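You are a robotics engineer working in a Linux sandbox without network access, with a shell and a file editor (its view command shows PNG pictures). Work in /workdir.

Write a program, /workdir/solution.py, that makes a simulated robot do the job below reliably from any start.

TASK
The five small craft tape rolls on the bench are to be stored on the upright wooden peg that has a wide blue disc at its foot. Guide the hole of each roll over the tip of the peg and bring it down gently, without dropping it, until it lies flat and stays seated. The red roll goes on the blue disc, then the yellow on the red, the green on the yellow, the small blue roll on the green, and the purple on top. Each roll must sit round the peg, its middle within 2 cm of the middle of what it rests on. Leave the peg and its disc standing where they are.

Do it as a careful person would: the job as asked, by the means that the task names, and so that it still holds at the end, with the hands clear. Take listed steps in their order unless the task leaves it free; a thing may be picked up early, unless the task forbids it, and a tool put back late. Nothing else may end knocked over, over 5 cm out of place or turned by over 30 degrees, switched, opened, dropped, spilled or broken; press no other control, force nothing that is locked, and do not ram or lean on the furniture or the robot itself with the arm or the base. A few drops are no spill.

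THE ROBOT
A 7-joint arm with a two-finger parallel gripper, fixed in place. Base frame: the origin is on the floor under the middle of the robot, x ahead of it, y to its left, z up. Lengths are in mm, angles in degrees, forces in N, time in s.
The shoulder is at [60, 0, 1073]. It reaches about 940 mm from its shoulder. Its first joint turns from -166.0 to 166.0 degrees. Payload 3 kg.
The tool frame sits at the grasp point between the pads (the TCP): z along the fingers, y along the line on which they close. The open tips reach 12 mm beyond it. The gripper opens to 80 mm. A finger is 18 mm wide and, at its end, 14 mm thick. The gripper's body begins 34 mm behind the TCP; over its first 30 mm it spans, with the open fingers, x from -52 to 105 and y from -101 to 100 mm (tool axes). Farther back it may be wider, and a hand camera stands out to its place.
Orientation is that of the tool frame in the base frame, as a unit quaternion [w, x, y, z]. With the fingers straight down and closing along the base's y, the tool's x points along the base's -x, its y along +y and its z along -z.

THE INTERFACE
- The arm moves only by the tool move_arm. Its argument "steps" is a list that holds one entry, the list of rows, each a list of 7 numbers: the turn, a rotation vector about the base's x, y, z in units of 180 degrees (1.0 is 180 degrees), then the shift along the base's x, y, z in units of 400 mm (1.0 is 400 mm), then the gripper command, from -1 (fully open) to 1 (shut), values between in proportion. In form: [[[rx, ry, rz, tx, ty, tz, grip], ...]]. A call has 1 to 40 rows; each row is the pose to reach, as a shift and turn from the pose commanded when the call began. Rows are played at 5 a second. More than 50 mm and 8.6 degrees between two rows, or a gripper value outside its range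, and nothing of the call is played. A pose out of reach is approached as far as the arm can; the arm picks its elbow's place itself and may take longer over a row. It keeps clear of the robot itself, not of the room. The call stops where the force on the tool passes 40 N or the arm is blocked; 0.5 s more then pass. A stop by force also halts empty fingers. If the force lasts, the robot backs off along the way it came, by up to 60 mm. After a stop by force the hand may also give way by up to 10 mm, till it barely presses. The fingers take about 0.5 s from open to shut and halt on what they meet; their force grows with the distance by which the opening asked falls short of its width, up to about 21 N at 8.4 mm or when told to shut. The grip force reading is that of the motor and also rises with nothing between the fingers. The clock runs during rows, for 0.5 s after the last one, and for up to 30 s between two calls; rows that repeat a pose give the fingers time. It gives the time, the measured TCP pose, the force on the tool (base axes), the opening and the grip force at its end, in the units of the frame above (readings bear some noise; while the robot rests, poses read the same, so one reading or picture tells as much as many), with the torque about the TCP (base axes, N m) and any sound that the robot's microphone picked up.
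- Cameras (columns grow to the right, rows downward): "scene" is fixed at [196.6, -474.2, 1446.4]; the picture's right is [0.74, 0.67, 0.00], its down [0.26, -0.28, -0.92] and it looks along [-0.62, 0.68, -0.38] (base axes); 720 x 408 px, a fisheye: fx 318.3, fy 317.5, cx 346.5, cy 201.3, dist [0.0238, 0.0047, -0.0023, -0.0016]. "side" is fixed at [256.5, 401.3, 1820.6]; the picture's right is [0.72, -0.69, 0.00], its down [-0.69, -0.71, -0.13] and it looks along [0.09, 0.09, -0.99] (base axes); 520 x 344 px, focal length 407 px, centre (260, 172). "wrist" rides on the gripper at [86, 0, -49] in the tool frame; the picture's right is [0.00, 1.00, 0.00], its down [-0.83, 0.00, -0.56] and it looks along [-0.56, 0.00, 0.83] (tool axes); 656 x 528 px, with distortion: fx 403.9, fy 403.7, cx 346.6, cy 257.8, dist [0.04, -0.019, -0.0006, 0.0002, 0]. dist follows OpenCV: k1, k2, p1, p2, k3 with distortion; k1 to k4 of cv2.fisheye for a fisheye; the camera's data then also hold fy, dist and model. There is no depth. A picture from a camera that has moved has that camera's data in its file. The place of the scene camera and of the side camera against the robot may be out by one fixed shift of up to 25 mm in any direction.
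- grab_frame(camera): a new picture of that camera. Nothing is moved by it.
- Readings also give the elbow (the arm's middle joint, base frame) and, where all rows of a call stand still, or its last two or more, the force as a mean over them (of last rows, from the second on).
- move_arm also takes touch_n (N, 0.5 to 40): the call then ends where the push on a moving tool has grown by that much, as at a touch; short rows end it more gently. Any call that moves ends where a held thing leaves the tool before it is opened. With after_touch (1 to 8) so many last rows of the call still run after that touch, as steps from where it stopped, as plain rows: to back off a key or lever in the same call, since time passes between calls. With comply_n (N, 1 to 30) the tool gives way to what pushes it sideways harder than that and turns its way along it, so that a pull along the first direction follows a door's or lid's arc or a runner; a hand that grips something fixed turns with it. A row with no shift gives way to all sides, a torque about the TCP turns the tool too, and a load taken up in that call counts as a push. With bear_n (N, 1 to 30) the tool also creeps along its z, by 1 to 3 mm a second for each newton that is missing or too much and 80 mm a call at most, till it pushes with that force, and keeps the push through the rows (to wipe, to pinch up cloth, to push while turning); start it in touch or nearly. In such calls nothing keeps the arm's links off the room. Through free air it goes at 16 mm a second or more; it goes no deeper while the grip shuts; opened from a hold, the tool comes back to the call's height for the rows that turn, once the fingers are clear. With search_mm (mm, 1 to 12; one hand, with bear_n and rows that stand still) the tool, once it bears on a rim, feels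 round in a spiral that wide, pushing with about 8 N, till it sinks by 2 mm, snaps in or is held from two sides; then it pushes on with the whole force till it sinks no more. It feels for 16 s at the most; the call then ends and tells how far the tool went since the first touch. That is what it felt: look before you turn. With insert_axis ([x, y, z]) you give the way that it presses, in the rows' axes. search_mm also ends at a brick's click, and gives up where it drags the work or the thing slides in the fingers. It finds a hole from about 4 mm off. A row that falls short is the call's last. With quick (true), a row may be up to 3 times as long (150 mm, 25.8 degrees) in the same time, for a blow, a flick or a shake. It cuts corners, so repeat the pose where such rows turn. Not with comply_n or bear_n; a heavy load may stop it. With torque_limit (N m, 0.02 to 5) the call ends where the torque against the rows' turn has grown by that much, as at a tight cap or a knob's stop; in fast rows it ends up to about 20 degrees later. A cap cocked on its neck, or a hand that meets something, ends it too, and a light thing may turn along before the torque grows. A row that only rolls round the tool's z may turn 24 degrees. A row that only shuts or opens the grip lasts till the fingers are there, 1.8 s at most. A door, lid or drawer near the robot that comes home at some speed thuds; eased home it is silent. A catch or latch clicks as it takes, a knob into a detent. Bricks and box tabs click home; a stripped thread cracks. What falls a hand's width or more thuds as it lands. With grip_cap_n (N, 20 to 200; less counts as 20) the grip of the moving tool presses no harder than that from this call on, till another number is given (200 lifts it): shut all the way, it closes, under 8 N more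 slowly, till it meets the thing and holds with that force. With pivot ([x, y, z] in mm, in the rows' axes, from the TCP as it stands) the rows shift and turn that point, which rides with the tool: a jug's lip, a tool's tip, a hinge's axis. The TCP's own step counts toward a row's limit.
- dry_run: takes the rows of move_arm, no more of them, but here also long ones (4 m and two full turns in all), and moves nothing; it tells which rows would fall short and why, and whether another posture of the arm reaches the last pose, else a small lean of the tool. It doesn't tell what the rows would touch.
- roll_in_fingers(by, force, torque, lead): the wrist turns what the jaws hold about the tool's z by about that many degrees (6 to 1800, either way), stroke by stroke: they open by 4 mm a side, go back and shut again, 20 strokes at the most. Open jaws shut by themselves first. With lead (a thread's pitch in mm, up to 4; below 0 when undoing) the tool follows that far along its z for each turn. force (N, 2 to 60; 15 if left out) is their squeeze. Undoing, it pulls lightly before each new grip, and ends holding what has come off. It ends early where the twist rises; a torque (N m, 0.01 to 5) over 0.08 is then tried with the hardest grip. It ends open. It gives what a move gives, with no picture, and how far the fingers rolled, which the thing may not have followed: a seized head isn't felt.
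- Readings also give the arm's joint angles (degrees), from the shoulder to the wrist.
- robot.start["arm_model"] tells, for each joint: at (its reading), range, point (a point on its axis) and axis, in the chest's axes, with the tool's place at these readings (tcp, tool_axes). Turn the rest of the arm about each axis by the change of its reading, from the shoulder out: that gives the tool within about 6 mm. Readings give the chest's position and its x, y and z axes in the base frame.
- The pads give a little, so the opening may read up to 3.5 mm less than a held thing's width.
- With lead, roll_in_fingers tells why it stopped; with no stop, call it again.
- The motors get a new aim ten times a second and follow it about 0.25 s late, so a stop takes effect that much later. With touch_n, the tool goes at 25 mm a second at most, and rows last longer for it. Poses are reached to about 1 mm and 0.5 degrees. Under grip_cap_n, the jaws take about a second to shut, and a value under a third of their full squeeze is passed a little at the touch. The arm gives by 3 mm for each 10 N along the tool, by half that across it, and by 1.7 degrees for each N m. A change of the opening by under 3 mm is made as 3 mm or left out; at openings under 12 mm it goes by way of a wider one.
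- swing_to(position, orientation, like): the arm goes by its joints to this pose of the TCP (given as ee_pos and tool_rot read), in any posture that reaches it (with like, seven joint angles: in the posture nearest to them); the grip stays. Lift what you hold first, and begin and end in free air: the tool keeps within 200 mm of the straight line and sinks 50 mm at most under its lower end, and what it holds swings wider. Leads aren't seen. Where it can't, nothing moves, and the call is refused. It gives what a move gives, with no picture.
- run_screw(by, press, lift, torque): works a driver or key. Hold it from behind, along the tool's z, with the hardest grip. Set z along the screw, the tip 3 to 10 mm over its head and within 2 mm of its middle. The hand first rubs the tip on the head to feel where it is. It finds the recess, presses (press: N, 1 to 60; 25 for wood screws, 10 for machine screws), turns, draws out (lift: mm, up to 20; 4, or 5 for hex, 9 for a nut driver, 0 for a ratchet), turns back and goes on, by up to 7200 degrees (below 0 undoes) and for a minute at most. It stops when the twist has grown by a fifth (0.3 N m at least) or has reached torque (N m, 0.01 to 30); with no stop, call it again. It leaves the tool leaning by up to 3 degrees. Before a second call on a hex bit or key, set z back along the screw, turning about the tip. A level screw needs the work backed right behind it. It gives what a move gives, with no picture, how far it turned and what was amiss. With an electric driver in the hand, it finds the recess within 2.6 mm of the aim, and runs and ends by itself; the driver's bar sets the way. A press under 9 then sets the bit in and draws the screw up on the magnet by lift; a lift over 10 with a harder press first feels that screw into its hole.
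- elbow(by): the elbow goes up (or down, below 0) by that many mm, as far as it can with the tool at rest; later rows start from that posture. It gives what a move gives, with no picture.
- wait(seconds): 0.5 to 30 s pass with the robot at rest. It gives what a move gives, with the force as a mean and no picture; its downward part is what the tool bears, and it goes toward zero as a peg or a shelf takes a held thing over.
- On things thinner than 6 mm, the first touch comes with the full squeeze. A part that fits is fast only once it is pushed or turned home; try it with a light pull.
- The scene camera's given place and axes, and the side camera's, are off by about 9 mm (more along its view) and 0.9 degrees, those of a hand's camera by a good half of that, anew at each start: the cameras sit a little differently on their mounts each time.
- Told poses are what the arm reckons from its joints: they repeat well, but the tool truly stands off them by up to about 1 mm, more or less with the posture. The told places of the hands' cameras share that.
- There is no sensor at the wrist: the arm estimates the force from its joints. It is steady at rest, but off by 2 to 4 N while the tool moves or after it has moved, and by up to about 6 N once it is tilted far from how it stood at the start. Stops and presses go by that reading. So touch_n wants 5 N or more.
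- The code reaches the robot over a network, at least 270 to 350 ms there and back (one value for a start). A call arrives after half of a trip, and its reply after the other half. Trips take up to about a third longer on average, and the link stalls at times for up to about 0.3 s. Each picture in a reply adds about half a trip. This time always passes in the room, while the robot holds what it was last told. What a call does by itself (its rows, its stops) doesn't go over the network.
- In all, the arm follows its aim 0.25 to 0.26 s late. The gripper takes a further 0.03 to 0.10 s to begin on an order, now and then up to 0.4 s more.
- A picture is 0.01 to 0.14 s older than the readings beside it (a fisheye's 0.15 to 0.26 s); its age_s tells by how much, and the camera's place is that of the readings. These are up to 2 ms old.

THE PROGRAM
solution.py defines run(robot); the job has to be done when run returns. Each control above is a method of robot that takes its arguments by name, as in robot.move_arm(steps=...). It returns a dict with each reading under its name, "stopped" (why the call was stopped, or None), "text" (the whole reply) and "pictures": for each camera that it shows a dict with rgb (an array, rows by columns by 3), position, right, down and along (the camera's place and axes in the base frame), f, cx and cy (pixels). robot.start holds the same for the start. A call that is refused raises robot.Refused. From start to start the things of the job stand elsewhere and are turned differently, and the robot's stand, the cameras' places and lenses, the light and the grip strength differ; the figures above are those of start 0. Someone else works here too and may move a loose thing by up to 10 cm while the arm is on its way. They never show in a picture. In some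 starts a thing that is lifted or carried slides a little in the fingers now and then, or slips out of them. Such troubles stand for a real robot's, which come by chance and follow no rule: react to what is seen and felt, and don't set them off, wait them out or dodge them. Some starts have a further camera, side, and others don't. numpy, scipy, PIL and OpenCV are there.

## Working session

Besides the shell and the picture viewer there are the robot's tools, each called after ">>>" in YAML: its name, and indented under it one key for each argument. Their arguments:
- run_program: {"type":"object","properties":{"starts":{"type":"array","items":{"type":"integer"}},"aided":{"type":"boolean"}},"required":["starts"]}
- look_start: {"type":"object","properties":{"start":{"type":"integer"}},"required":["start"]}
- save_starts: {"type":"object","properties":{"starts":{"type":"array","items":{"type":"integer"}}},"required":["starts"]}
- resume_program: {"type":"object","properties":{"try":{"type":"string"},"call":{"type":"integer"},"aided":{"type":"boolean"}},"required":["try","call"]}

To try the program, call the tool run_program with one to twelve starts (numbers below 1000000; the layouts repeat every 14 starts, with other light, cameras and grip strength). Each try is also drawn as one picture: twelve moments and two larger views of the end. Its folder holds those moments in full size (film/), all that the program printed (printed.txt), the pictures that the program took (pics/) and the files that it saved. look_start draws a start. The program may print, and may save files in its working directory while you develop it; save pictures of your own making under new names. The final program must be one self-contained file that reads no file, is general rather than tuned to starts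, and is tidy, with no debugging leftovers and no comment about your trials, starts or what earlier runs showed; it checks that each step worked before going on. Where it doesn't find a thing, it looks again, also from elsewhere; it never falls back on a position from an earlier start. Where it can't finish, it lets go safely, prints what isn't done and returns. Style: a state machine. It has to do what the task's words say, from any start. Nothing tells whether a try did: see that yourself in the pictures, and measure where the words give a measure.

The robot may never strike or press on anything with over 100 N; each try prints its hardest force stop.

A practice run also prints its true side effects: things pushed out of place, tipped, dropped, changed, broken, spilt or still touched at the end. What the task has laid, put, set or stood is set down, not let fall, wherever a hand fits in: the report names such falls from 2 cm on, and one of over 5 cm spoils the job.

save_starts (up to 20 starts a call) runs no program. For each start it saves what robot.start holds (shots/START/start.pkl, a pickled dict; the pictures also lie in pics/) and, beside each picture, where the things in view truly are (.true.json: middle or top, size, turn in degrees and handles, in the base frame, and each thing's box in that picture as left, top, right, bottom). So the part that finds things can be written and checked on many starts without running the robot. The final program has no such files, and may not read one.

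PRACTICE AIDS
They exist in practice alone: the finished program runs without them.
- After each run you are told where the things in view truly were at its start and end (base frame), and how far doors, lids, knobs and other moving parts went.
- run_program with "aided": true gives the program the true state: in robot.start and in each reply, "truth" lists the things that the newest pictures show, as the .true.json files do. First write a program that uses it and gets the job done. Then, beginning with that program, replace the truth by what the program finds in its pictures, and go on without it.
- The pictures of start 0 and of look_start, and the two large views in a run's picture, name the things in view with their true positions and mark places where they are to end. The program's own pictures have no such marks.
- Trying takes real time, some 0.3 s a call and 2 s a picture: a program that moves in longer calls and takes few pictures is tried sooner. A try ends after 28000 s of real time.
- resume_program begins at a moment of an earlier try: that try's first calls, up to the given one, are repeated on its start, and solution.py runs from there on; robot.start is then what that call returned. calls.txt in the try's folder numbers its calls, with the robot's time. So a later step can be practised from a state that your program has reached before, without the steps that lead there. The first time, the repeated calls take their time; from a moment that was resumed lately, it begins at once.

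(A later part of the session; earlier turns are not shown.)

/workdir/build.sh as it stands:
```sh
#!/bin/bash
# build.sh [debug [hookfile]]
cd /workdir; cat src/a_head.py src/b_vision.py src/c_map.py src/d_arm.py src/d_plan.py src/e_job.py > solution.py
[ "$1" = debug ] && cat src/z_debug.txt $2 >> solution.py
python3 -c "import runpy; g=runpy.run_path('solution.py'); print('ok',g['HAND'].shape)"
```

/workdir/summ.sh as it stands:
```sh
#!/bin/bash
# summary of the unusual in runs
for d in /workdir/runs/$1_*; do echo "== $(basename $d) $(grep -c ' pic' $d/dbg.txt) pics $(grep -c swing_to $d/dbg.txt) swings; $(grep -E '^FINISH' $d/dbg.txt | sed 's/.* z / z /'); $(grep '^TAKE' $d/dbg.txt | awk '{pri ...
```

View /workdir/runs/013_start14/film.png

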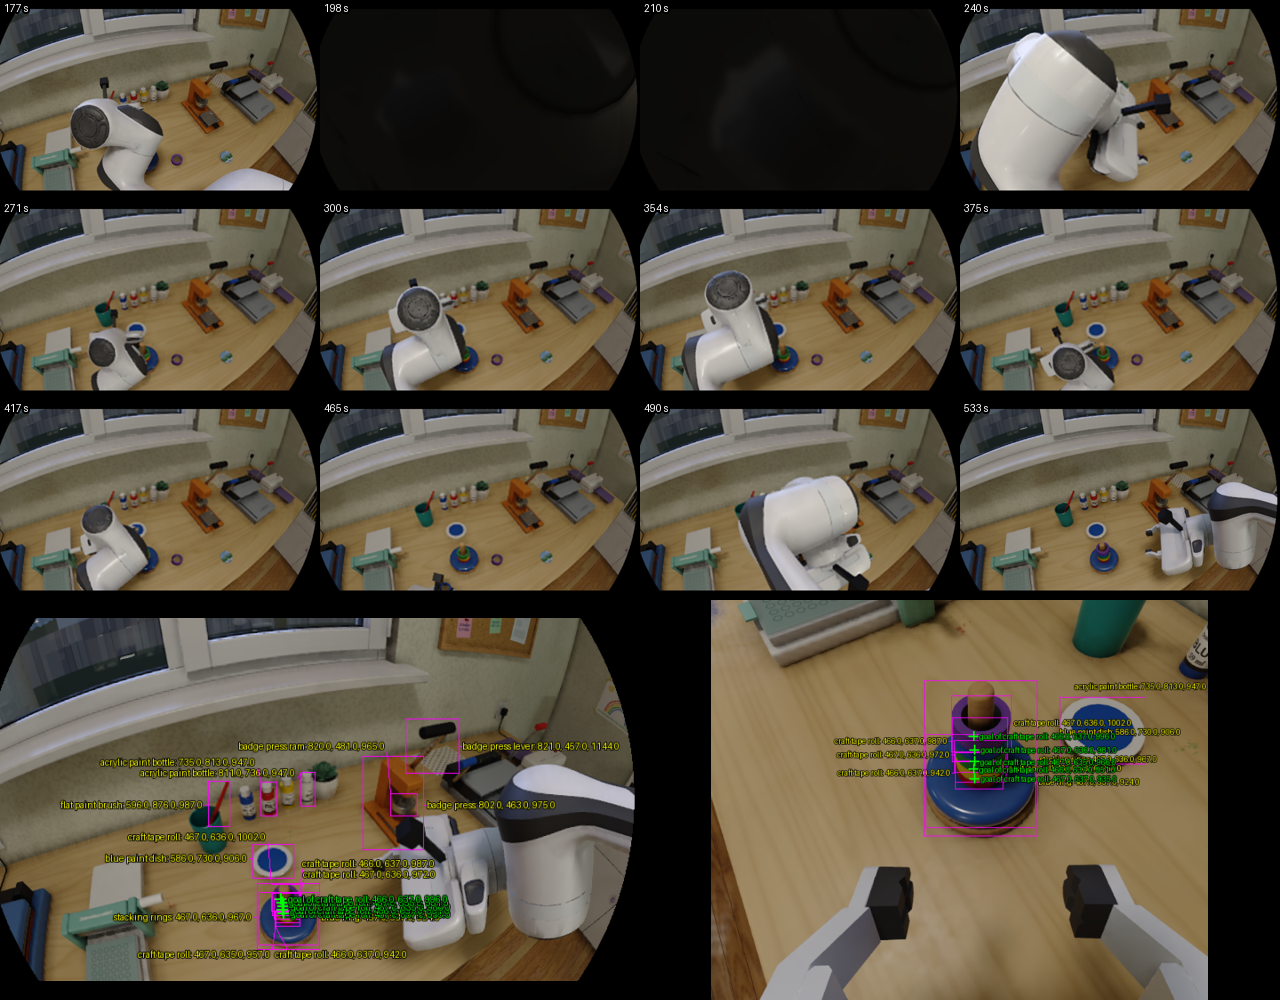

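```bash
cd /workdir && mkdir -p bak/src_013 && cp src/* bak/src_013/ && ./build.sh debug
```

```text
ok (2384, 3)
```

>>> run_program:
  starts: [17,18,19,20,21,22,23,24,25,26,27,28]
  aided: true

```text
start 17: the program ran to its end; ended at 287 s after 124 calls; force stops 0; side effects: none; picture: runs/014_start17/film.png
truly, at the start (base frame, mm): craft tape roll middle [225.0, 468.0, 908.0], turned 37.0 degrees; blue ring middle [396.0, 566.0, 924.0], turned -135.0 degrees; craft tape roll middle [255.0, 538.0, 908.0], turned -113.0 degrees; craft tape roll middle [334.0, 485.0, 907.0], turned -172.0 degrees; craft tape roll middle [285.0, 619.0, 908.0], turned 78.0 degrees; craft tape roll middle [504.0, 411.0, 907.0], turned 95.0 degrees; badge blank middle [516.0, 247.0, 902.0], turned -45.0 degrees; badge press lever middle [751.0, 386.0, 1144.0], turned to -0.0 degrees (shut 0.0, open 60.0); badge press die middle [690.0, 351.0, 922.0], slid to 0.0 (shut 0.0, open 80.0)
truly, at the end (base frame, mm): craft tape roll middle [396.0, 566.0, 942.0], turned -45.0 degrees; blue ring middle [396.0, 566.0, 924.0], turned -135.0 degrees; craft tape roll middle [396.0, 566.0, 957.0], turned -104.0 degrees; craft tape roll middle [395.0, 566.0, 972.0], turned 167.0 degrees; craft tape roll middle [396.0, 565.0, 987.0], turned 62.0 degrees; craft tape roll middle [395.0, 566.0, 1002.0], turned 97.0 degrees; stacking rings middle [396.0, 566.0, 967.0], turned -135.0 degrees; embossing roller pattern flap middle [118.0, 797.0, 938.0], turned to -0.0 degrees (shut 0.0, open 110.0); embossing roller platform middle [120.0, 799.0, 929.0], slid to 0.0 (shut 0.0, open 220.0); blue paint dish middle [516.0, 658.0, 906.0], turned -135.0 degrees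; embossing roller crank middle [212.0, 863.0, 959.0], turned to 0.0 degrees (shut 0.0, open 840.0); embossing roller middle [198.0, 877.0, 945.0], turned -45.0 degrees; flat paint brush middle [525.0, 806.0, 987.0], turned -133.0 degrees; brush pot middle [509.0, 820.0, 948.0], turned -135.0 degrees; badge blank middle [516.0, 247.0, 902.0], turned -45.0 degrees
truly, parts that move: badge press lever turns from 0 (shut) to 60 (open) degrees: -0 at the start, -0 to -0 on the way, -0 at the end; badge press die slides from 0 (shut) to 80 (open) mm: 0 at the start, 0 to 0 on the way, 0 at the end; badge press ram slides from 0 (shut) to 25 (open) mm: -0 at the start, -0 to -0 on the way, -0 at the end; comb binder comb lever turns from 0 (shut) to 50 (open) degrees: 0 at the start, 0 to 0 on the way, 0 at the end; embossing roller pattern flap turns from 0 (shut) to 110 (open) degrees: -0 at the start, -0 to -0 on the way, -0 at the end; embossing roller platform slides from 0 (shut) to 220 (open) mm: 0 at the start, 0 to 0 on the way, 0 at the end; embossing roller crank turns from 0 (shut) to 840 (open) degrees: 0 at the start, 0 to 0 on the way, 0 at the end
Done: all five rolls are on the peg.

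start 18: the program ran to its end; ended at 283 s after 121 calls; force stops 0; side effects: none; picture: runs/014_start18/film.png
truly, at the start (base frame, mm): craft tape roll middle [366.0, 397.0, 908.0], turned 106.0 degrees; blue ring middle [467.0, 566.0, 924.0], turned -135.0 degrees; craft tape roll middle [278.0, 593.0, 908.0], turned 56.0 degrees; craft tape roll middle [551.0, 369.0, 908.0], turned -28.0 degrees; craft tape roll middle [397.0, 646.0, 908.0], turned 72.0 degrees; craft tape roll middle [624.0, 430.0, 908.0], turned -118.0 degrees; badge blank middle [587.0, 248.0, 902.0], turned -45.0 degrees; stacking rings middle [467.0, 566.0, 967.0], turned -135.0 degrees; badge press die middle [761.0, 351.0, 922.0], slid to 0.0 (shut 0.0, open 80.0)
truly, at the end (base frame, mm): craft tape roll middle [467.0, 566.0, 942.0], turned 177.0 degrees; blue ring middle [467.0, 566.0, 924.0], turned -135.0 degrees; craft tape roll middle [466.0, 567.0, 957.0], turned 15.0 degrees; craft tape roll middle [466.0, 567.0, 972.0], turned 0.0 degrees; craft tape roll middle [467.0, 566.0, 987.0], turned 64.0 degrees; craft tape roll middle [467.0, 566.0, 1002.0], turned -116.0 degrees; stacking rings middle [467.0, 566.0, 967.0], turned -135.0 degrees; embossing roller pattern flap middle [189.0, 797.0, 938.0], turned to -0.0 degrees (shut 0.0, open 110.0); embossing roller platform middle [191.0, 799.0, 929.0], slid to 0.0 (shut 0.0, open 220.0); blue paint dish middle [587.0, 658.0, 906.0], turned -135.0 degrees; embossing roller crank middle [282.0, 863.0, 959.0], turned to 0.0 degrees (shut 0.0, open 840.0); embossing roller middle [269.0, 877.0, 945.0], turned -45.0 degrees; flat paint brush middle [596.0, 806.0, 987.0], turned -133.0 degrees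; brush pot middle [580.0, 820.0, 948.0], turned -135.0 degrees; badge blank middle [587.0, 248.0, 902.0], turned -45.0 degrees
truly, parts that move: badge press die slides from 0 (shut) to 80 (open) mm: 0 at the start, 0 to 0 on the way, 0 at the end; badge press lever turns from 0 (shut) to 60 (open) degrees: -0 at the start, -0 to -0 on the way, -0 at the end; badge press ram slides from 0 (shut) to 25 (open) mm: -0 at the start, -0 to -0 on the way, -0 at the end; embossing roller pattern flap turns from 0 (shut) to 110 (open) degrees: -0 at the start, -0 to -0 on the way, -0 at the end; embossing roller crank turns from 0 (shut) to 840 (open) degrees: 0 at the start, 0 to 0 on the way, 0 at the end; embossing roller platform slides from 0 (shut) to 220 (open) mm: 0 at the start, 0 to 0 on the way, 0 at the end; comb binder comb lever turns from 0 (shut) to 50 (open) degrees: 0 at the start, 0 to 0 on the way, 0 at the end
Done: all five rolls are on the peg.

start 19: the program ran to its end; ended at 291 s after 124 calls; force stops 0; side effects: none; picture: runs/014_start19/film.png
truly, at the start (base frame, mm): craft tape roll middle [438.0, 523.0, 908.0], turned -119.0 degrees; blue ring middle [511.0, 592.0, 924.0], turned -135.0 degrees; craft tape roll middle [260.0, 616.0, 908.0], turned 176.0 degrees; craft tape roll middle [470.0, 450.0, 907.0], turned 82.0 degrees; craft tape roll middle [476.0, 698.0, 908.0], turned -152.0 degrees; craft tape roll middle [606.0, 549.0, 908.0], turned -53.0 degrees; badge blank middle [552.0, 354.0, 902.0], turned -45.0 degrees
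truly, at the end (base frame, mm): craft tape roll middle [510.0, 592.0, 942.0], turned -116.0 degrees; blue ring middle [511.0, 592.0, 924.0], turned -135.0 degrees; craft tape roll middle [510.0, 593.0, 957.0], turned 21.0 degrees; craft tape roll middle [512.0, 591.0, 972.0], turned 82.0 degrees; craft tape roll middle [511.0, 592.0, 987.0], turned -158.0 degrees; craft tape roll middle [511.0, 592.0, 1002.0], turned -61.0 degrees; badge blank middle [552.0, 354.0, 902.0], turned -45.0 degrees; stacking rings middle [511.0, 592.0, 967.0], turned -135.0 degrees; blue paint dish middle [631.0, 684.0, 906.0], turned -135.0 degrees; badge press die middle [805.0, 377.0, 922.0], slid to 0.0 (shut 0.0, open 80.0); badge press lever middle [866.0, 412.0, 1144.0], turned to -0.0 degrees (shut 0.0, open 60.0); badge press ram middle [865.0, 436.0, 965.0], slid to 0.0 (shut 0.0, open 25.0); badge press middle [847.0, 419.0, 975.0], turned -45.0 degrees; comb binder comb lever middle [924.0, 370.0, 1018.0], turned to 0.0 degrees (shut 0.0, open 50.0); flat paint brush middle [641.0, 832.0, 987.0], turned -133.0 degrees; acrylic paint bottle middle [779.0, 768.0, 947.0], turned -36.0 degrees
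truly, parts that move: badge press lever turns from 0 (shut) to 60 (open) degrees: -0 at the start, -0 to -0 on the way, -0 at the end; embossing roller pattern flap turns from 0 (shut) to 110 (open) degrees: -0 at the start, -0 to -0 on the way, -0 at the end; embossing roller platform slides from 0 (shut) to 220 (open) mm: 0 at the start, 0 to 0 on the way, 0 at the end; badge press die slides from 0 (shut) to 80 (open) mm: 0 at the start, 0 to 0 on the way, 0 at the end; badge press ram slides from 0 (shut) to 25 (open) mm: 0 at the start, 0 to 0 on the way, 0 at the end; embossing roller crank turns from 0 (shut) to 840 (open) degrees: 0 at the start, 0 to 0 on the way, 0 at the end; comb binder comb lever turns from 0 (shut) to 50 (open) degrees: 0 at the start, 0 to 0 on the way, 0 at the end
Done: all five rolls are on the peg.

start 20: the program ran to its end; ended at 283 s after 121 calls; force stops 0; side effects: none; picture: runs/014_start20/film.png
truly, at the start (base frame, mm): craft tape roll middle [405.0, 460.0, 907.0], turned 82.0 degrees; blue ring middle [549.0, 554.0, 924.0], turned -135.0 degrees; craft tape roll middle [400.0, 575.0, 908.0], turned 43.0 degrees; craft tape roll middle [515.0, 421.0, 908.0], turned 40.0 degrees; craft tape roll middle [354.0, 698.0, 908.0], turned 44.0 degrees; craft tape roll middle [648.0, 441.0, 907.0], turned -135.0 degrees; badge blank middle [587.0, 318.0, 902.0], turned -45.0 degrees; stacking rings middle [549.0, 554.0, 967.0], turned -135.0 degrees; badge press die middle [844.0, 339.0, 922.0], slid to 0.0 (shut 0.0, open 80.0)
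truly, at the end (base frame, mm): craft tape roll middle [549.0, 554.0, 942.0], turned 62.0 degrees; blue ring middle [549.0, 554.0, 924.0], turned -135.0 degrees; craft tape roll middle [549.0, 554.0, 957.0], turned 17.0 degrees; craft tape roll middle [548.0, 555.0, 972.0], turned 31.0 degrees; craft tape roll middle [550.0, 553.0, 987.0], turned 35.0 degrees; craft tape roll middle [549.0, 554.0, 1002.0], turned -123.0 degrees; badge blank middle [587.0, 318.0, 902.0], turned -45.0 degrees; stacking rings middle [549.0, 554.0, 967.0], turned -135.0 degrees; blue paint dish middle [670.0, 646.0, 906.0], turned -135.0 degrees; badge press die middle [844.0, 339.0, 922.0], slid to 0.0 (shut 0.0, open 80.0); badge press ram middle [903.0, 398.0, 965.0], slid to 0.0 (shut 0.0, open 25.0); badge press middle [885.0, 380.0, 975.0], turned -45.0 degrees; flat paint brush middle [679.0, 794.0, 987.0], turned -133.0 degrees; acrylic paint bottle middle [817.0, 730.0, 947.0], turned -36.0 degrees; brush pot middle [663.0, 808.0, 948.0], turned -135.0 degrees; acrylic paint bottle middle [894.0, 652.0, 947.0], turned -17.0 degrees
truly, parts that move: badge press die slides from 0 (shut) to 80 (open) mm: 0 at the start, 0 to 0 on the way, 0 at the end; badge press lever turns from 0 (shut) to 60 (open) degrees: -0 at the start, -0 to -0 on the way, -0 at the end; embossing roller pattern flap turns from 0 (shut) to 110 (open) degrees: -0 at the start, -0 to -0 on the way, -0 at the end; embossing roller platform slides from 0 (shut) to 220 (open) mm: 0 at the start, 0 to 0 on the way, 0 at the end; badge press ram slides from 0 (shut) to 25 (open) mm: 0 at the start, 0 to 0 on the way, 0 at the end; embossing roller crank turns from 0 (shut) to 840 (open) degrees: 0 at the start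, 0 to 0 on the way, 0 at the end
Done: all five rolls are on the peg.

start 21: the program ran to its end; ended at 290 s after 122 calls; force stops 0; side effects: none; picture: runs/014_start21/film.png
truly, at the start (base frame, mm): craft tape roll middle [358.0, 423.0, 907.0], turned 76.0 degrees; blue ring middle [431.0, 601.0, 924.0], turned -135.0 degrees; craft tape roll middle [225.0, 586.0, 908.0], turned 67.0 degrees; craft tape roll middle [491.0, 378.0, 907.0], turned 14.0 degrees; craft tape roll middle [288.0, 733.0, 908.0], turned -142.0 degrees; craft tape roll middle [556.0, 530.0, 907.0], turned 89.0 degrees; stacking rings middle [431.0, 601.0, 967.0], turned -135.0 degrees; badge blank middle [551.0, 283.0, 902.0], turned -45.0 degrees
truly, at the end (base frame, mm): craft tape roll middle [431.0, 602.0, 942.0], turned 139.0 degrees; blue ring middle [431.0, 601.0, 924.0], turned -135.0 degrees; craft tape roll middle [432.0, 601.0, 957.0], turned 36.0 degrees; craft tape roll middle [432.0, 601.0, 972.0], turned 56.0 degrees; craft tape roll middle [432.0, 601.0, 987.0], turned -152.0 degrees; craft tape roll middle [432.0, 601.0, 1002.0], turned 90.0 degrees; stacking rings middle [431.0, 601.0, 967.0], turned -135.0 degrees; badge blank middle [551.0, 283.0, 902.0], turned -45.0 degrees; blue paint dish middle [551.0, 693.0, 906.0], turned -135.0 degrees; badge press die middle [725.0, 386.0, 922.0], slid to 0.0 (shut 0.0, open 80.0); badge press lever middle [786.0, 421.0, 1144.0], turned to -0.0 degrees (shut 0.0, open 60.0); badge press ram middle [785.0, 446.0, 965.0], slid to -0.0 (shut 0.0, open 25.0); badge press middle [767.0, 428.0, 975.0], turned -45.0 degrees; flat paint brush middle [561.0, 841.0, 987.0], turned -133.0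 degrees; acrylic paint bottle middle [775.0, 700.0, 947.0], turned -17.0 degrees; acrylic paint bottle middle [699.0, 777.0, 947.0], turned -36.0 degrees
truly, parts that move: badge press lever turns from 0 (shut) to 60 (open) degrees: -0 at the start, -0 to -0 on the way, -0 at the end; badge press die slides from 0 (shut) to 80 (open) mm: 0 at the start, 0 to 0 on the way, 0 at the end; badge press ram slides from 0 (shut) to 25 (open) mm: -0 at the start, -0 to -0 on the way, -0 at the end; embossing roller pattern flap turns from 0 (shut) to 110 (open) degrees: -0 at the start, -0 to -0 on the way, -0 at the end; embossing roller platform slides from 0 (shut) to 220 (open) mm: 0 at the start, 0 to 0 on the way, 0 at the end; embossing roller crank turns from 0 (shut) to 840 (open) degrees: 0 at the start, 0 to 0 on the way, 0 at the end; comb binder comb lever turns from 0 (shut) to 50 (open) degrees: 0 at the start, 0 to 0 on the way, 0 at the end
Done: all five rolls are on the peg.

start 22: the program ran to its end; ended at 290 s after 123 calls; force stops 0; side effects: none; picture: runs/014_start22/film.png
truly, at the start (base frame, mm): craft tape roll middle [339.0, 581.0, 908.0], turned 168.0 degrees; blue ring middle [431.0, 672.0, 924.0], turned -135.0 degrees; craft tape roll middle [211.0, 650.0, 908.0], turned 172.0 degrees; craft tape roll middle [386.0, 529.0, 907.0], turned -60.0 degrees; craft tape roll middle [310.0, 687.0, 908.0], turned -130.0 degrees; craft tape roll middle [587.0, 622.0, 908.0], turned -163.0 degrees; badge blank middle [552.0, 354.0, 902.0], turned -45.0 degrees
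truly, at the end (base frame, mm): craft tape roll middle [431.0, 672.0, 942.0], turned 169.0 degrees; blue ring middle [431.0, 672.0, 924.0], turned -135.0 degrees; craft tape roll middle [431.0, 672.0, 957.0], turned 46.0 degrees; craft tape roll middle [430.0, 672.0, 972.0], turned -177.0 degrees; craft tape roll middle [430.0, 673.0, 987.0], turned -154.0 degrees; craft tape roll middle [431.0, 671.0, 1002.0], turned -131.0 degrees; stacking rings middle [431.0, 672.0, 967.0], turned -135.0 degrees; badge blank middle [552.0, 354.0, 902.0], turned -45.0 degrees; blue paint dish middle [552.0, 764.0, 906.0], turned -135.0 degrees; badge press die middle [725.0, 457.0, 922.0], slid to 0.0 (shut 0.0, open 80.0); badge press lever middle [786.0, 492.0, 1144.0], turned to -0.0 degrees (shut 0.0, open 60.0); badge press ram middle [785.0, 516.0, 965.0], slid to -0.0 (shut 0.0, open 25.0); badge press middle [767.0, 499.0, 975.0], turned -45.0 degrees; flat paint brush middle [561.0, 912.0, 987.0], turned -133.0 degrees; acrylic paint bottle middle [775.0, 771.0, 947.0], turned -17.0 degrees; acrylic paint bottle middle [699.0, 848.0, 947.0], turned -36.0 degrees
truly, parts that move: badge press lever turns from 0 (shut) to 60 (open) degrees: -0 at the start, -0 to -0 on the way, -0 at the end; badge press die slides from 0 (shut) to 80 (open) mm: 0 at the start, 0 to 0 on the way, 0 at the end; badge press ram slides from 0 (shut) to 25 (open) mm: -0 at the start, -0 to -0 on the way, -0 at the end; embossing roller pattern flap turns from 0 (shut) to 110 (open) degrees: -0 at the start, -0 to -0 on the way, -0 at the end; embossing roller platform slides from 0 (shut) to 220 (open) mm: 0 at the start, 0 to 0 on the way, 0 at the end; embossing roller crank turns from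 0 (shut) to 840 (open) degrees: 0 at the start, 0 to 0 on the way, 0 at the end; comb binder comb lever turns from 0 (shut) to 50 (open) degrees: 0 at the start, 0 to 0 on the way, 0 at the end
Done: all five rolls are on the peg.

start 23: the program ran to its end; ended at 298 s after 125 calls; force stops 0; side effects: none; picture: runs/014_start23/film.png
truly, at the start (base frame, mm): craft tape roll middle [481.0, 467.0, 908.0], turned -27.0 degrees; blue ring middle [502.0, 601.0, 924.0], turned -135.0 degrees; craft tape roll middle [351.0, 556.0, 908.0], turned -3.0 degrees; craft tape roll middle [511.0, 335.0, 907.0], turned 81.0 degrees; craft tape roll middle [387.0, 660.0, 908.0], turned -58.0 degrees; craft tape roll middle [583.0, 416.0, 907.0], turned -98.0 degrees; badge blank middle [622.0, 283.0, 902.0], turned -45.0 degrees; badge press lever middle [857.0, 421.0, 1144.0], turned to -0.0 degrees (shut 0.0, open 60.0)
truly, at the end (base frame, mm): craft tape roll middle [501.0, 602.0, 942.0], turned -137.0 degrees; blue ring middle [502.0, 601.0, 924.0], turned -135.0 degrees; craft tape roll middle [502.0, 601.0, 957.0], turned 178.0 degrees; craft tape roll middle [501.0, 601.0, 972.0], turned 153.0 degrees; craft tape roll middle [502.0, 601.0, 987.0], turned -88.0 degrees; craft tape roll middle [501.0, 601.0, 1002.0], turned -98.0 degrees; stacking rings middle [502.0, 601.0, 967.0], turned -135.0 degrees; embossing roller pattern flap middle [224.0, 832.0, 938.0], turned to -0.0 degrees (shut 0.0, open 110.0); embossing roller platform middle [226.0, 834.0, 929.0], slid to 0.0 (shut 0.0, open 220.0); blue paint dish middle [622.0, 693.0, 906.0], turned -135.0 degrees; embossing roller crank middle [318.0, 899.0, 959.0], turned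 to 0.0 degrees (shut 0.0, open 840.0); embossing roller middle [304.0, 912.0, 945.0], turned -45.0 degrees; flat paint brush middle [631.0, 841.0, 987.0], turned -133.0 degrees; brush pot middle [615.0, 856.0, 948.0], turned -135.0 degrees; badge blank middle [622.0, 283.0, 902.0], turned -45.0 degrees
truly, parts that move: badge press lever turns from 0 (shut) to 60 (open) degrees: -0 at the start, -0 to -0 on the way, -0 at the end; badge press die slides from 0 (shut) to 80 (open) mm: 0 at the start, 0 to 0 on the way, 0 at the end; badge press ram slides from 0 (shut) to 25 (open) mm: -0 at the start, -0 to -0 on the way, -0 at the end; embossing roller pattern flap turns from 0 (shut) to 110 (open) degrees: -0 at the start, -0 to -0 on the way, -0 at the end; embossing roller platform slides from 0 (shut) to 220 (open) mm: 0 at the start, 0 to 0 on the way, 0 at the end; embossing roller crank turns from 0 (shut) to 840 (open) degrees: 0 at the start, 0 to 0 on the way, 0 at the end
Done: all five rolls are on the peg.

start 24: the program ran to its end; ended at 287 s after 121 calls; force stops 0; side effects: none; picture: runs/014_start24/film.png
truly, at the start (base frame, mm): craft tape roll middle [525.0, 194.0, 908.0], turned -99.0 degrees; blue ring middle [680.0, 120.0, 924.0], turned 180.0 degrees; craft tape roll middle [472.0, 310.0, 908.0], turned -102.0 degrees; craft tape roll middle [548.0, 77.0, 907.0], turned 96.0 degrees; craft tape roll middle [642.0, 283.0, 908.0], turned 152.0 degrees; craft tape roll middle [611.0, 0.0, 908.0], turned -88.0 degrees; stacking rings middle [680.0, 120.0, 967.0], turned 180.0 degrees; embossing roller pattern flap middle [647.0, 480.0, 938.0], turned to -0.0 degrees (shut 0.0, open 110.0); embossing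 roller platform middle [650.0, 480.0, 929.0], slid to 0.0 (shut 0.0, open 220.0); blue paint dish middle [830.0, 100.0, 906.0], turned 180.0 degrees; embossing roller crank middle [760.0, 460.0, 959.0], turned to 0.0 degrees (shut 0.0, open 840.0); badge blank middle [540.0, -190.0, 902.0], turned -90.0 degrees
truly, at the end (base frame, mm): craft tape roll middle [680.0, 119.0, 942.0], turned 5.0 degrees; blue ring middle [680.0, 120.0, 924.0], turned 180.0 degrees; craft tape roll middle [679.0, 120.0, 957.0], turned 93.0 degrees; craft tape roll middle [680.0, 120.0, 972.0], turned 103.0 degrees; craft tape roll middle [680.0, 120.0, 987.0], turned 137.0 degrees; craft tape roll middle [680.0, 120.0, 1002.0], turned -87.0 degrees; stacking rings middle [680.0, 120.0, 967.0], turned 180.0 degrees; badge blank middle [540.0, -190.0, 902.0], turned -90.0 degrees; blue paint dish middle [830.0, 100.0, 906.0], turned 180.0 degrees; badge press die middle [736.0, -240.0, 922.0], slid to 0.0 (shut 0.0, open 80.0); badge press lever middle [804.0, -258.0, 1144.0], turned to -0.0 degrees (shut 0.0, open 60.0); badge press ram middle [820.0, -240.0, 965.0], slid to -0.0 (shut 0.0, open 25.0); badge press middle [795.0, -240.0, 975.0], turned -90.0 degrees; flat paint brush middle [941.0, 198.0, 987.0], turned -178.0 degrees; acrylic paint bottle middle [993.0, -54.0, 947.0], turned -62.0 degrees; acrylic paint bottle middle [994.0, 55.0, 947.0], turned -81.0 degrees
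truly, parts that move: embossing roller pattern flap turns from 0 (shut) to 110 (open) degrees: -0 at the start, -0 to -0 on the way, -0 at the end; embossing roller platform slides from 0 (shut) to 220 (open) mm: 0 at the start, 0 to 0 on the way, 0 at the end; embossing roller crank turns from 0 (shut) to 840 (open) degrees: 0 at the start, 0 to 0 on the way, 0 at the end; badge press lever turns from 0 (shut) to 60 (open) degrees: -0 at the start, -0 to -0 on the way, -0 at the end; badge press die slides from 0 (shut) to 80 (open) mm: 0 at the start, 0 to 0 on the way, 0 at the end; badge press ram slides from 0 (shut) to 25 (open) mm: -0 at the start, -0 to -0 on the way, -0 at the end; comb binder comb lever turns from 0 (shut) to 50 (open) degrees: 0 at the start, 0 to 0 on the way, 0 at the end
Done: all five rolls are on the peg.

start 25: the program ran to its end; ended at 307 s after 127 calls; force stops 0; side effects: none; picture: runs/014_start25/film.png
truly, at the start (base frame, mm): craft tape roll middle [358.0, 495.0, 908.0], turned 179.0 degrees; blue ring middle [474.0, 559.0, 924.0], turned -135.0 degrees; craft tape roll middle [228.0, 542.0, 908.0], turned 152.0 degrees; craft tape roll middle [450.0, 406.0, 907.0], turned 111.0 degrees; craft tape roll middle [250.0, 659.0, 908.0], turned 46.0 degrees; craft tape roll middle [515.0, 462.0, 907.0], turned -152.0 degrees
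truly, at the end (base frame, mm): craft tape roll middle [474.0, 558.0, 942.0], turned 174.0 degrees; blue ring middle [474.0, 559.0, 924.0], turned -135.0 degrees; craft tape roll middle [473.0, 560.0, 957.0], turned -7.0 degrees; craft tape roll middle [474.0, 559.0, 972.0], turned 103.0 degrees; craft tape roll middle [475.0, 558.0, 987.0], turned 10.0 degrees; craft tape roll middle [474.0, 559.0, 1002.0], turned -153.0 degrees; badge blank middle [516.0, 318.0, 902.0], turned -45.0 degrees; stacking rings middle [474.0, 559.0, 967.0], turned -135.0 degrees; blue paint dish middle [594.0, 651.0, 906.0], turned -135.0 degrees; badge press die middle [768.0, 344.0, 922.0], slid to 0.0 (shut 0.0, open 80.0); badge press lever middle [829.0, 379.0, 1144.0], turned to -0.0 degrees (shut 0.0, open 60.0); badge press ram middle [827.0, 403.0, 965.0], slid to 0.0 (shut 0.0, open 25.0); badge press middle [810.0, 385.0, 975.0], turned -45.0 degrees; comb binder comb lever middle [888.0, 334.0, 1018.0], turned to 0.0 degrees (shut 0.0, open 50.0); binding chest top drawer middle [747.0, 294.0, 779.0], slid to 0.0 (shut 0.0, open 432.0); acrylic paint bottle middle [742.0, 735.0, 947.0], turned -36.0 degrees
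truly, parts that move: badge press lever turns from 0 (shut) to 60 (open) degrees: -0 at the start, -0 to -0 on the way, -0 at the end; embossing roller pattern flap turns from 0 (shut) to 110 (open) degrees: -0 at the start, -0 to -0 on the way, -0 at the end; embossing roller platform slides from 0 (shut) to 220 (open) mm: 0 at the start, 0 to 0 on the way, 0 at the end; embossing roller crank turns from 0 (shut) to 840 (open) degrees: 0 at the start, 0 to 0 on the way, 0 at the end; badge press die slides from 0 (shut) to 80 (open) mm: 0 at the start, 0 to 0 on the way, 0 at the end; badge press ram slides from 0 (shut) to 25 (open) mm: 0 at the start, 0 to 0 on the way, 0 at the end; comb binder comb lever turns from 0 (shut) to 50 (open) degrees: 0 at the start, 0 to 0 on the way, 0 at the end; binding chest top drawer slides from 0 (shut) to 432 (open) mm: 0 at the start, 0 to 0 on the way, 0 at the end
Done: all five rolls are on the peg.

start 26: the program ran to its end; ended at 252 s after 108 calls; force stops 0; side effects: none; picture: runs/014_start26/film.png
truly, at the start (base frame, mm): craft tape roll middle [342.0, 412.0, 908.0], turned -52.0 degrees; blue ring middle [509.0, 523.0, 924.0], turned -135.0 degrees; craft tape roll middle [279.0, 476.0, 908.0], turned -171.0 degrees; craft tape roll middle [423.0, 330.0, 907.0], turned 21.0 degrees; craft tape roll middle [298.0, 641.0, 908.0], turned 71.0 degrees; craft tape roll middle [416.0, 453.0, 907.0], turned -67.0 degrees; stacking rings middle [509.0, 523.0, 967.0], turned -135.0 degrees; badge blank middle [551.0, 283.0, 902.0], turned -45.0 degrees
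truly, at the end (base frame, mm): craft tape roll middle [509.0, 524.0, 942.0], turned 31.0 degrees; blue ring middle [509.0, 523.0, 924.0], turned -135.0 degrees; craft tape roll middle [509.0, 523.0, 957.0], turned -97.0 degrees; craft tape roll middle [509.0, 524.0, 972.0], turned 88.0 degrees; craft tape roll middle [508.0, 524.0, 987.0], turned 36.0 degrees; craft tape roll middle [509.0, 523.0, 1002.0], turned -70.0 degrees; badge blank middle [551.0, 283.0, 902.0], turned -45.0 degrees; stacking rings middle [509.0, 523.0, 967.0], turned -135.0 degrees; blue paint dish middle [629.0, 615.0, 906.0], turned -135.0 degrees; badge press die middle [803.0, 308.0, 922.0], slid to 0.0 (shut 0.0, open 80.0); badge press lever middle [864.0, 344.0, 1144.0], turned to -0.0 degrees (shut 0.0, open 60.0); badge press ram middle [863.0, 368.0, 965.0], slid to 0.0 (shut 0.0, open 25.0); badge press middle [845.0, 350.0, 975.0], turned -45.0 degrees; flat paint brush middle [638.0, 763.0, 987.0], turned -133.0 degrees; binding chest top drawer middle [782.0, 259.0, 779.0], slid to 0.0 (shut 0.0, open 432.0); comb binder comb lever middle [924.0, 299.0, 1018.0], turned to 0.0 degrees (shut 0.0, open 50.0)
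truly, parts that move: badge press lever turns from 0 (shut) to 60 (open) degrees: -0 at the start, -0 to -0 on the way, -0 at the end; embossing roller pattern flap turns from 0 (shut) to 110 (open) degrees: -0 at the start, -0 to -0 on the way, -0 at the end; embossing roller platform slides from 0 (shut) to 220 (open) mm: 0 at the start, 0 to 0 on the way, 0 at the end; embossing roller crank turns from 0 (shut) to 840 (open) degrees: 0 at the start, 0 to 0 on the way, 0 at the end; badge press die slides from 0 (shut) to 80 (open) mm: 0 at the start, 0 to 0 on the way, 0 at the end; binding chest top drawer slides from 0 (shut) to 432 (open) mm: 0 at the start, 0 to 0 on the way, 0 at the end; badge press ram slides from 0 (shut) to 25 (open) mm: 0 at the start, 0 to 0 on the way, 0 at the end; comb binder comb lever turns from 0 (shut) to 50 (open) degrees: 0 at the start, 0 to 0 on the way, 0 at the end
Done: all five rolls are on the peg.

start 27: the program ran to its end; ended at 272 s after 113 calls; force stops 0; side effects: none; picture: runs/014_start27/film.png
truly, at the start (base frame, mm): craft tape roll middle [394.0, 548.0, 907.0], turned 24.0 degrees; blue ring middle [467.0, 636.0, 924.0], turned -135.0 degrees; craft tape roll middle [281.0, 657.0, 908.0], turned -126.0 degrees; craft tape roll middle [513.0, 397.0, 907.0], turned -130.0 degrees; craft tape roll middle [383.0, 704.0, 908.0], turned 78.0 degrees; craft tape roll middle [612.0, 533.0, 907.0], turned -15.0 degrees; badge blank middle [587.0, 318.0, 902.0], turned -45.0 degrees
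truly, at the end (base frame, mm): craft tape roll middle [467.0, 637.0, 942.0], turned -88.0 degrees; blue ring middle [467.0, 636.0, 924.0], turned -135.0 degrees; craft tape roll middle [466.0, 637.0, 957.0], turned 101.0 degrees; craft tape roll middle [466.0, 637.0, 972.0], turned -104.0 degrees; craft tape roll middle [466.0, 636.0, 987.0], turned 44.0 degrees; craft tape roll middle [467.0, 637.0, 1002.0], turned -12.0 degrees; stacking rings middle [467.0, 636.0, 967.0], turned -135.0 degrees; embossing roller pattern flap middle [189.0, 868.0, 938.0], turned to -0.0 degrees (shut 0.0, open 110.0); embossing roller platform middle [191.0, 870.0, 929.0], slid to 0.0 (shut 0.0, open 220.0); blue paint dish middle [587.0, 728.0, 906.0], turned -135.0 degrees; embossing roller crank middle [282.0, 934.0, 959.0], turned to 0.0 degrees (shut 0.0, open 840.0); embossing roller middle [269.0, 948.0, 945.0], turned -45.0 degrees; flat paint brush middle [596.0, 876.0, 987.0], turned -133.0 degrees; brush pot middle [580.0, 891.0, 948.0], turned -135.0 degrees; badge blank middle [587.0, 318.0, 902.0], turned -45.0 degrees
truly, parts that move: badge press lever turns from 0 (shut) to 60 (open) degrees: -0 at the start, -0 to -0 on the way, -0 at the end; badge press die slides from 0 (shut) to 80 (open) mm: 0 at the start, 0 to 0 on the way, 0 at the end; badge press ram slides from 0 (shut) to 25 (open) mm: -0 at the start, -0 to -0 on the way, -0 at the end; embossing roller pattern flap turns from 0 (shut) to 110 (open) degrees: -0 at the start, -0 to -0 on the way, -0 at the end; embossing roller platform slides from 0 (shut) to 220 (open) mm: 0 at the start, 0 to 0 on the way, 0 at the end; embossing roller crank turns from 0 (shut) to 840 (open) degrees: 0 at the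 start, 0 to 0 on the way, 0 at the end
Done: all five rolls are on the peg.

start 28: the program ran to its end; ended at 262 s after 102 calls; force stops 0; side effects: none; picture: runs/014_start28/film.png
truly, at the start (base frame, mm): craft tape roll middle [350.0, 562.0, 908.0], turned 145.0 degrees; blue ring middle [467.0, 636.0, 924.0], turned -135.0 degrees; craft tape roll middle [294.0, 703.0, 908.0], turned -53.0 degrees; craft tape roll middle [432.0, 375.0, 908.0], turned 150.0 degrees; craft tape roll middle [471.0, 767.0, 908.0], turned -139.0 degrees; craft tape roll middle [513.0, 519.0, 908.0], turned -107.0 degrees; stacking rings middle [467.0, 636.0, 967.0], turned -135.0 degrees; badge blank middle [587.0, 318.0, 902.0], turned -45.0 degrees
truly, at the end (base frame, mm): craft tape roll middle [467.0, 637.0, 942.0], turned 30.0 degrees; blue ring middle [467.0, 636.0, 924.0], turned -135.0 degrees; craft tape roll middle [467.0, 637.0, 957.0], turned 168.0 degrees; craft tape roll middle [466.0, 637.0, 972.0], turned -168.0 degrees; craft tape roll middle [513.0, 845.0, 908.0], turned -146.0 degrees; craft tape roll middle [513.0, 519.0, 908.0], turned -107.0 degrees; badge press lever middle [822.0, 457.0, 1144.0], turned to -0.0 degrees (shut 0.0, open 60.0); badge blank middle [587.0, 318.0, 902.0], turned -45.0 degrees; stacking rings middle [467.0, 636.0, 967.0], turned -135.0 degrees; badge press die middle [761.0, 421.0, 922.0], slid to 0.0 (shut 0.0, open 80.0)
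truly, parts that move: badge press lever turns from 0 (shut) to 60 (open) degrees: -0 at the start, -0 to -0 on the way, -0 at the end; badge press die slides from 0 (shut) to 80 (open) mm: 0 at the start, 0 to 0 on the way, 0 at the end; badge press ram slides from 0 (shut) to 25 (open) mm: -0 at the start, -0 to -0 on the way, -0 at the end; embossing roller pattern flap turns from 0 (shut) to 110 (open) degrees: -0 at the start, -0 to -0 on the way, -0 at the end; embossing roller platform slides from 0 (shut) to 220 (open) mm: 0 at the start, 0 to 0 on the way, 0 at the end; embossing roller crank turns from 0 (shut) to 840 (open) degrees: 0 at the start, 0 to 0 on the way, 0 at the end
Not done: the hand can't get at the blue roll. Not on the peg: blue, purple.
```

```bash
cd /workdir; sed -i 's/"^LOST|/"^LOOK_R|^LOST|/' summ.sh; ./summ.sh 014; grep -v '^       find' runs/014_start28/dbg.txt | tail -42 | cut -c1-200
```

```text
== 014_start17 36 pics 1 swings;  z 899.1 cpu 13; -239/t50/sv-3 -91/t50/sv0 -35/t50/sv0 -50/t50/sv3 -55/t50/sv6 
89:LOOK_ROUND 1 swing -305 t62 sv0  TRUE [255.0, 538.0, 908.0] tilt 0 tool [ -81.6 -143.3  214.6] 
== 014_start18 35 pics 1 swings;  z 899.3 cpu 13; -140/t50/sv-6 -279/t50/sv-3 -80/t50/sv-6 -55/t50/sv0 -55/t50/sv3 
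165:LOOK_ROUND 3 swing -55 t62 sv-3  TRUE [397.0, 646.0, 908.0] tilt 0 tool [-110.2  -89.8  158.4] 
== 014_start19 36 pics 1 swings;  z 899.1 cpu 14; -70/t50/sv0 -290/t50/sv6 -50/t50/sv0 -55/t50/sv0 -275/t50/sv6 
132:LOOK_ROUND 2 swing -54 t62 sv0  TRUE [470.0, 450.0, 907.0] tilt 0 tool [-113.1  135.5  153.7] 
== 014_start20 35 pics 0 swings;  z 899.9 cpu 16; -295/t50/sv0 -40/t50/sv-12 -40/t50/sv-9 -310/t50/sv-9 -305/t50/sv-3 
127:LOOK_ROUND 2 swing -54 t62 sv-6  TRUE [515.0, 421.0, 908.0] tilt 0 tool [-104.1  129.9  168.8] 
== 014_start21 35 pics 1 swings;  z 899.4 cpu 12; -130/t50/sv9 -290/t50/sv12 -95/t50/sv9 -310/t50/sv-3 -290/t50/sv0 
210:LOOK_ROUND 4 swing -305 t62 sv0  TRUE [556.0, 530.0, 907.0] tilt 0 tool [-130.7  105.   122.1] 
== 014_start22 35 pics 2 swings;  z 899.8 cpu 12; -70/t50/sv0 -320/t50/sv6 -310/t50/sv12 -40/t50/sv0 -325/t50/sv-3 
212:LOOK_ROUND 4 swing -54 t62 sv0  TRUE [587.0, 622.0, 908.0] tilt 0 tool [-19.   92.3 328.7] 
== 014_start23 36 pics 1 swings;  z 899.0 cpu 16; -310/t50/sv0 -260/t50/sv0 -125/t50/sv0 -35/t50/sv3 -55/t50/sv6 
173:LOOK_ROUND 3 swing -54 t62 sv-3  TRUE [387.0, 660.0, 908.0] tilt 0 tool [-131.1  -75.   116.6] 
== 014_start24 35 pics 0 swings;  z 899.8 cpu 16; -185/t50/sv0 -289/t50/sv0 -325/t50/sv0 -315/t50/sv-3 -290/t50/sv0 
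208:LOOK_ROUND 4 swing -304 t62 sv0  TRUE [611.0, 0.0, 908.0] tilt 0 tool [-149.8    9.8   84.9] 
== 014_start25 37 pics 2 swings;  z 899.4 cpu 13; -320/t50/sv0 -290/t50/sv-3 -40/t50/sv-3 -290/t50/sv-6 -290/t50/sv0 
139:LOOK_ROUND 2 swing -55 t62 sv-3  TRUE [450.0, 406.0, 907.0] tilt 0 tool [-104.   148.7  166.7] 
== 014_start26 30 pics 0 swings;  z 899.2 cpu 12; -155/t50/sv3 -155/t50/sv0 -125/t50/sv3 -295/t50/sv6 -315/t50/sv3 
== 014_start27 31 pics 1 swings;  z 899.2 cpu 12; -305/t50/sv-3 -310/t50/sv-6 -80/t50/sv-3 -30/t50/sv3 -60/t50/sv6 
== 014_start28 32 pics 2 swings; ; -320/t50/sv3 -305/t50/sv0 -100/t50/sv0 
171:LOOK_ROUND 3 swing -54 t62 sv0  TRUE [471.0, 767.0, 908.0] tilt 0 tool [ -69.3 -126.6  236.4] 
198:LOOK_ROUND 3 swing 8 t25 sv-3  TRUE [513.0, 845.0, 908.0] tilt 0 tool [60.2 49.6 83.5] 
210:GIVE_UP 3 swing -259 t45 sv18  TRUE [513.0, 845.0, 908.0] tilt 0 tool [-118.4  364.2  391.3] 
INSPECT 2 swing -70 t50 sv-3  TRUE [466.0, 637.0, 972.0] tilt 0 tool [-78.8  -1.4  72.7] 
    #73 t=178 [325.6, 605.6, 1079.8] w 53.8 q [70, 12, 7, 113, -80, 55, -65] F [-0.6, -1.0, 0.3] 
    #74 pic
NEXT_ROLL 2 swing -54 t62 sv0  TRUE [466.0, 637.0, 972.0] tilt 0 tool [-28.4  -0.6 177.5] 
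PLAN 3 swing -54 t62 sv0  TRUE [471.0, 767.0, 908.0] tilt 0 tool [ -69.3 -126.6  236.4] mount [ 1.15  2.07 -0.76  0.92 -0.05 -0.11] z 899.2 cpu 8
LOOK_ROUND 3 swing -54 t62 sv0  TRUE [471.0, 767.0, 908.0] tilt 0 tool [ -69.3 -126.6  236.4] 
    #75 t=182 [320.3, 668.0, 1269.2] w 53.8 q [60, 19, 16, 72, -21, 70, -140] F [-2.8, -0.3, 0.6] 
    #76 pic
    #77 t=184 [441.1, 607.0, 1269.6] w 53.8 q [52, 18, 12, 72, -20, 70, -140] F [0.4, 0.0, 1.8] 
    #78 pic
    #79 t=188 [171.9, 559.6, 1269.9] w 53.8 q [82, 19, 14, 69, -44, 118, -62] F [0.9, 1.0, -0.2] 
    #80 pic
    #81 t=192 [308.2, 462.7, 1268.5] w 53.8 q [62, 11, 0, 72, 0, 117, 0] F [-0.9, -0.7, 0.5] 
    #82 pic
    #83 t=197 [488.4, 418.3, 1269.2] w 53.8 q [44, 20, -19, 70, 48, 112, 69] F [-2.9, -1.9, 0.6] 
    #84 pic
PLAN 3 swing -258 t45 sv6  TRUE [471.0, 767.0, 908.0] tilt 0 tool [-110.4  280.   402.2] mount [ 1.15  2.07 -0.76  0.92 -0.05 -0.11] z 899.2 cpu 9
HOVER 3 swing -258 t45 sv6  TRUE [471.0, 767.0, 908.0] tilt 0 tool [-110.4  280.   402.2] 
    #85 t=208 [424.7, 545.7, 1172.5] w 53.8 q [66, 43, -2, 42, -27, 118, -56] F [0.1, 1.9, 0.9] 
    #86 t=213 [436.8, 774.3, 1079.2] w 53.8 q [52, 56, 27, 44, -22, 59, -182] F [-1.6, -2.2, 1.0] 
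    swing_to like [63, 54, 0, 43, 4, 59, -190] swivel now -24
    #87 t=215 [436.3, 774.9, 1079.7] w 53.8 q [63, 54, 0, 42, 4, 59, -190] F [-2.2, -0.3, 0.2] 
    #88 pic
APPROACH 3 swing 8 t25 sv0  TRUE [471.0, 767.0, 908.0] tilt 0 tool [-69.3  35.2 157.2] 
    #89 t=222 [437.4, 775.5, 986.8] w 53.8 q [62, 55, 2, 54, 3, 46, -190] F [-2.1, -1.4, 1.8] 
    #90 t=224 [437.6, 775.3, 958.2] w 53.8 q [62, 57, 2, 56, 2, 43, -190] F [-0.9, -1.0, 0.3] 
    #91 pic
PLAN 3 swing 8 t25 sv-3  TRUE [513.0, 845.0, 908.0] tilt 0 tool [60.2 49.6 83.5] mount [ 1.21  2.04 -0.71  0.92 -0.06 -0.09] z 899.2 cpu 16
LOOK_ROUND 3 swing 8 t25 sv-3  TRUE [513.0, 845.0, 908.0] tilt 0 tool [60.2 49.6 83.5] 
    #92 t=228 [327.7, 664.5, 1269.0] w 53.8 q [78, 18, -8, 73, -12, 68, -144] F [-2.5, -0.1, 0.9] 
    #93 pic
    #94 t=231 [436.6, 609.6, 1268.5] w 53.8 q [73, 18, -15, 73, -9, 68, -145] F [-1.7, -1.1, 0.8] 
    #95 pic
    #96 t=234 [186.8, 558.6, 1268.6] w 53.8 q [98, 18, -8, 70, -38, 114, -66] F [-0.8, 2.1, 1.1] 
    #97 pic
    #98 t=239 [307.9, 463.7, 1269.0] w 53.8 q [83, 12, -25, 72, 4, 117, -3] F [-1.1, 0.8, -0.1] 
    #99 pic
    #100 t=243 [479.4, 434.1, 1268.3] w 53.8 q [60, 24, -40, 68, 56, 116, 67] F [-2.7, -1.9, 0.3] 
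    #101 pic
PLAN 3 swing -259 t45 sv18  TRUE [513.0, 845.0, 908.0] tilt 0 tool [-118.4  364.2  391.3] mount [ 1.21  2.04 -0.71  0.92 -0.06 -0.09] z 899.2 cpu 17
GIVE_UP 3 swing -259 t45 sv18  TRUE [513.0, 845.0, 908.0] tilt 0 tool [-118.4  364.2  391.3] 
    #102 t=262 [479.3, 434.0, 1268.4] w 53.8 q [60, 23, -40, 68, 56, 116, 67] F [-2.6, -2.0, 0.1] mean force: [-2.58, -2.01, 0.13]
```

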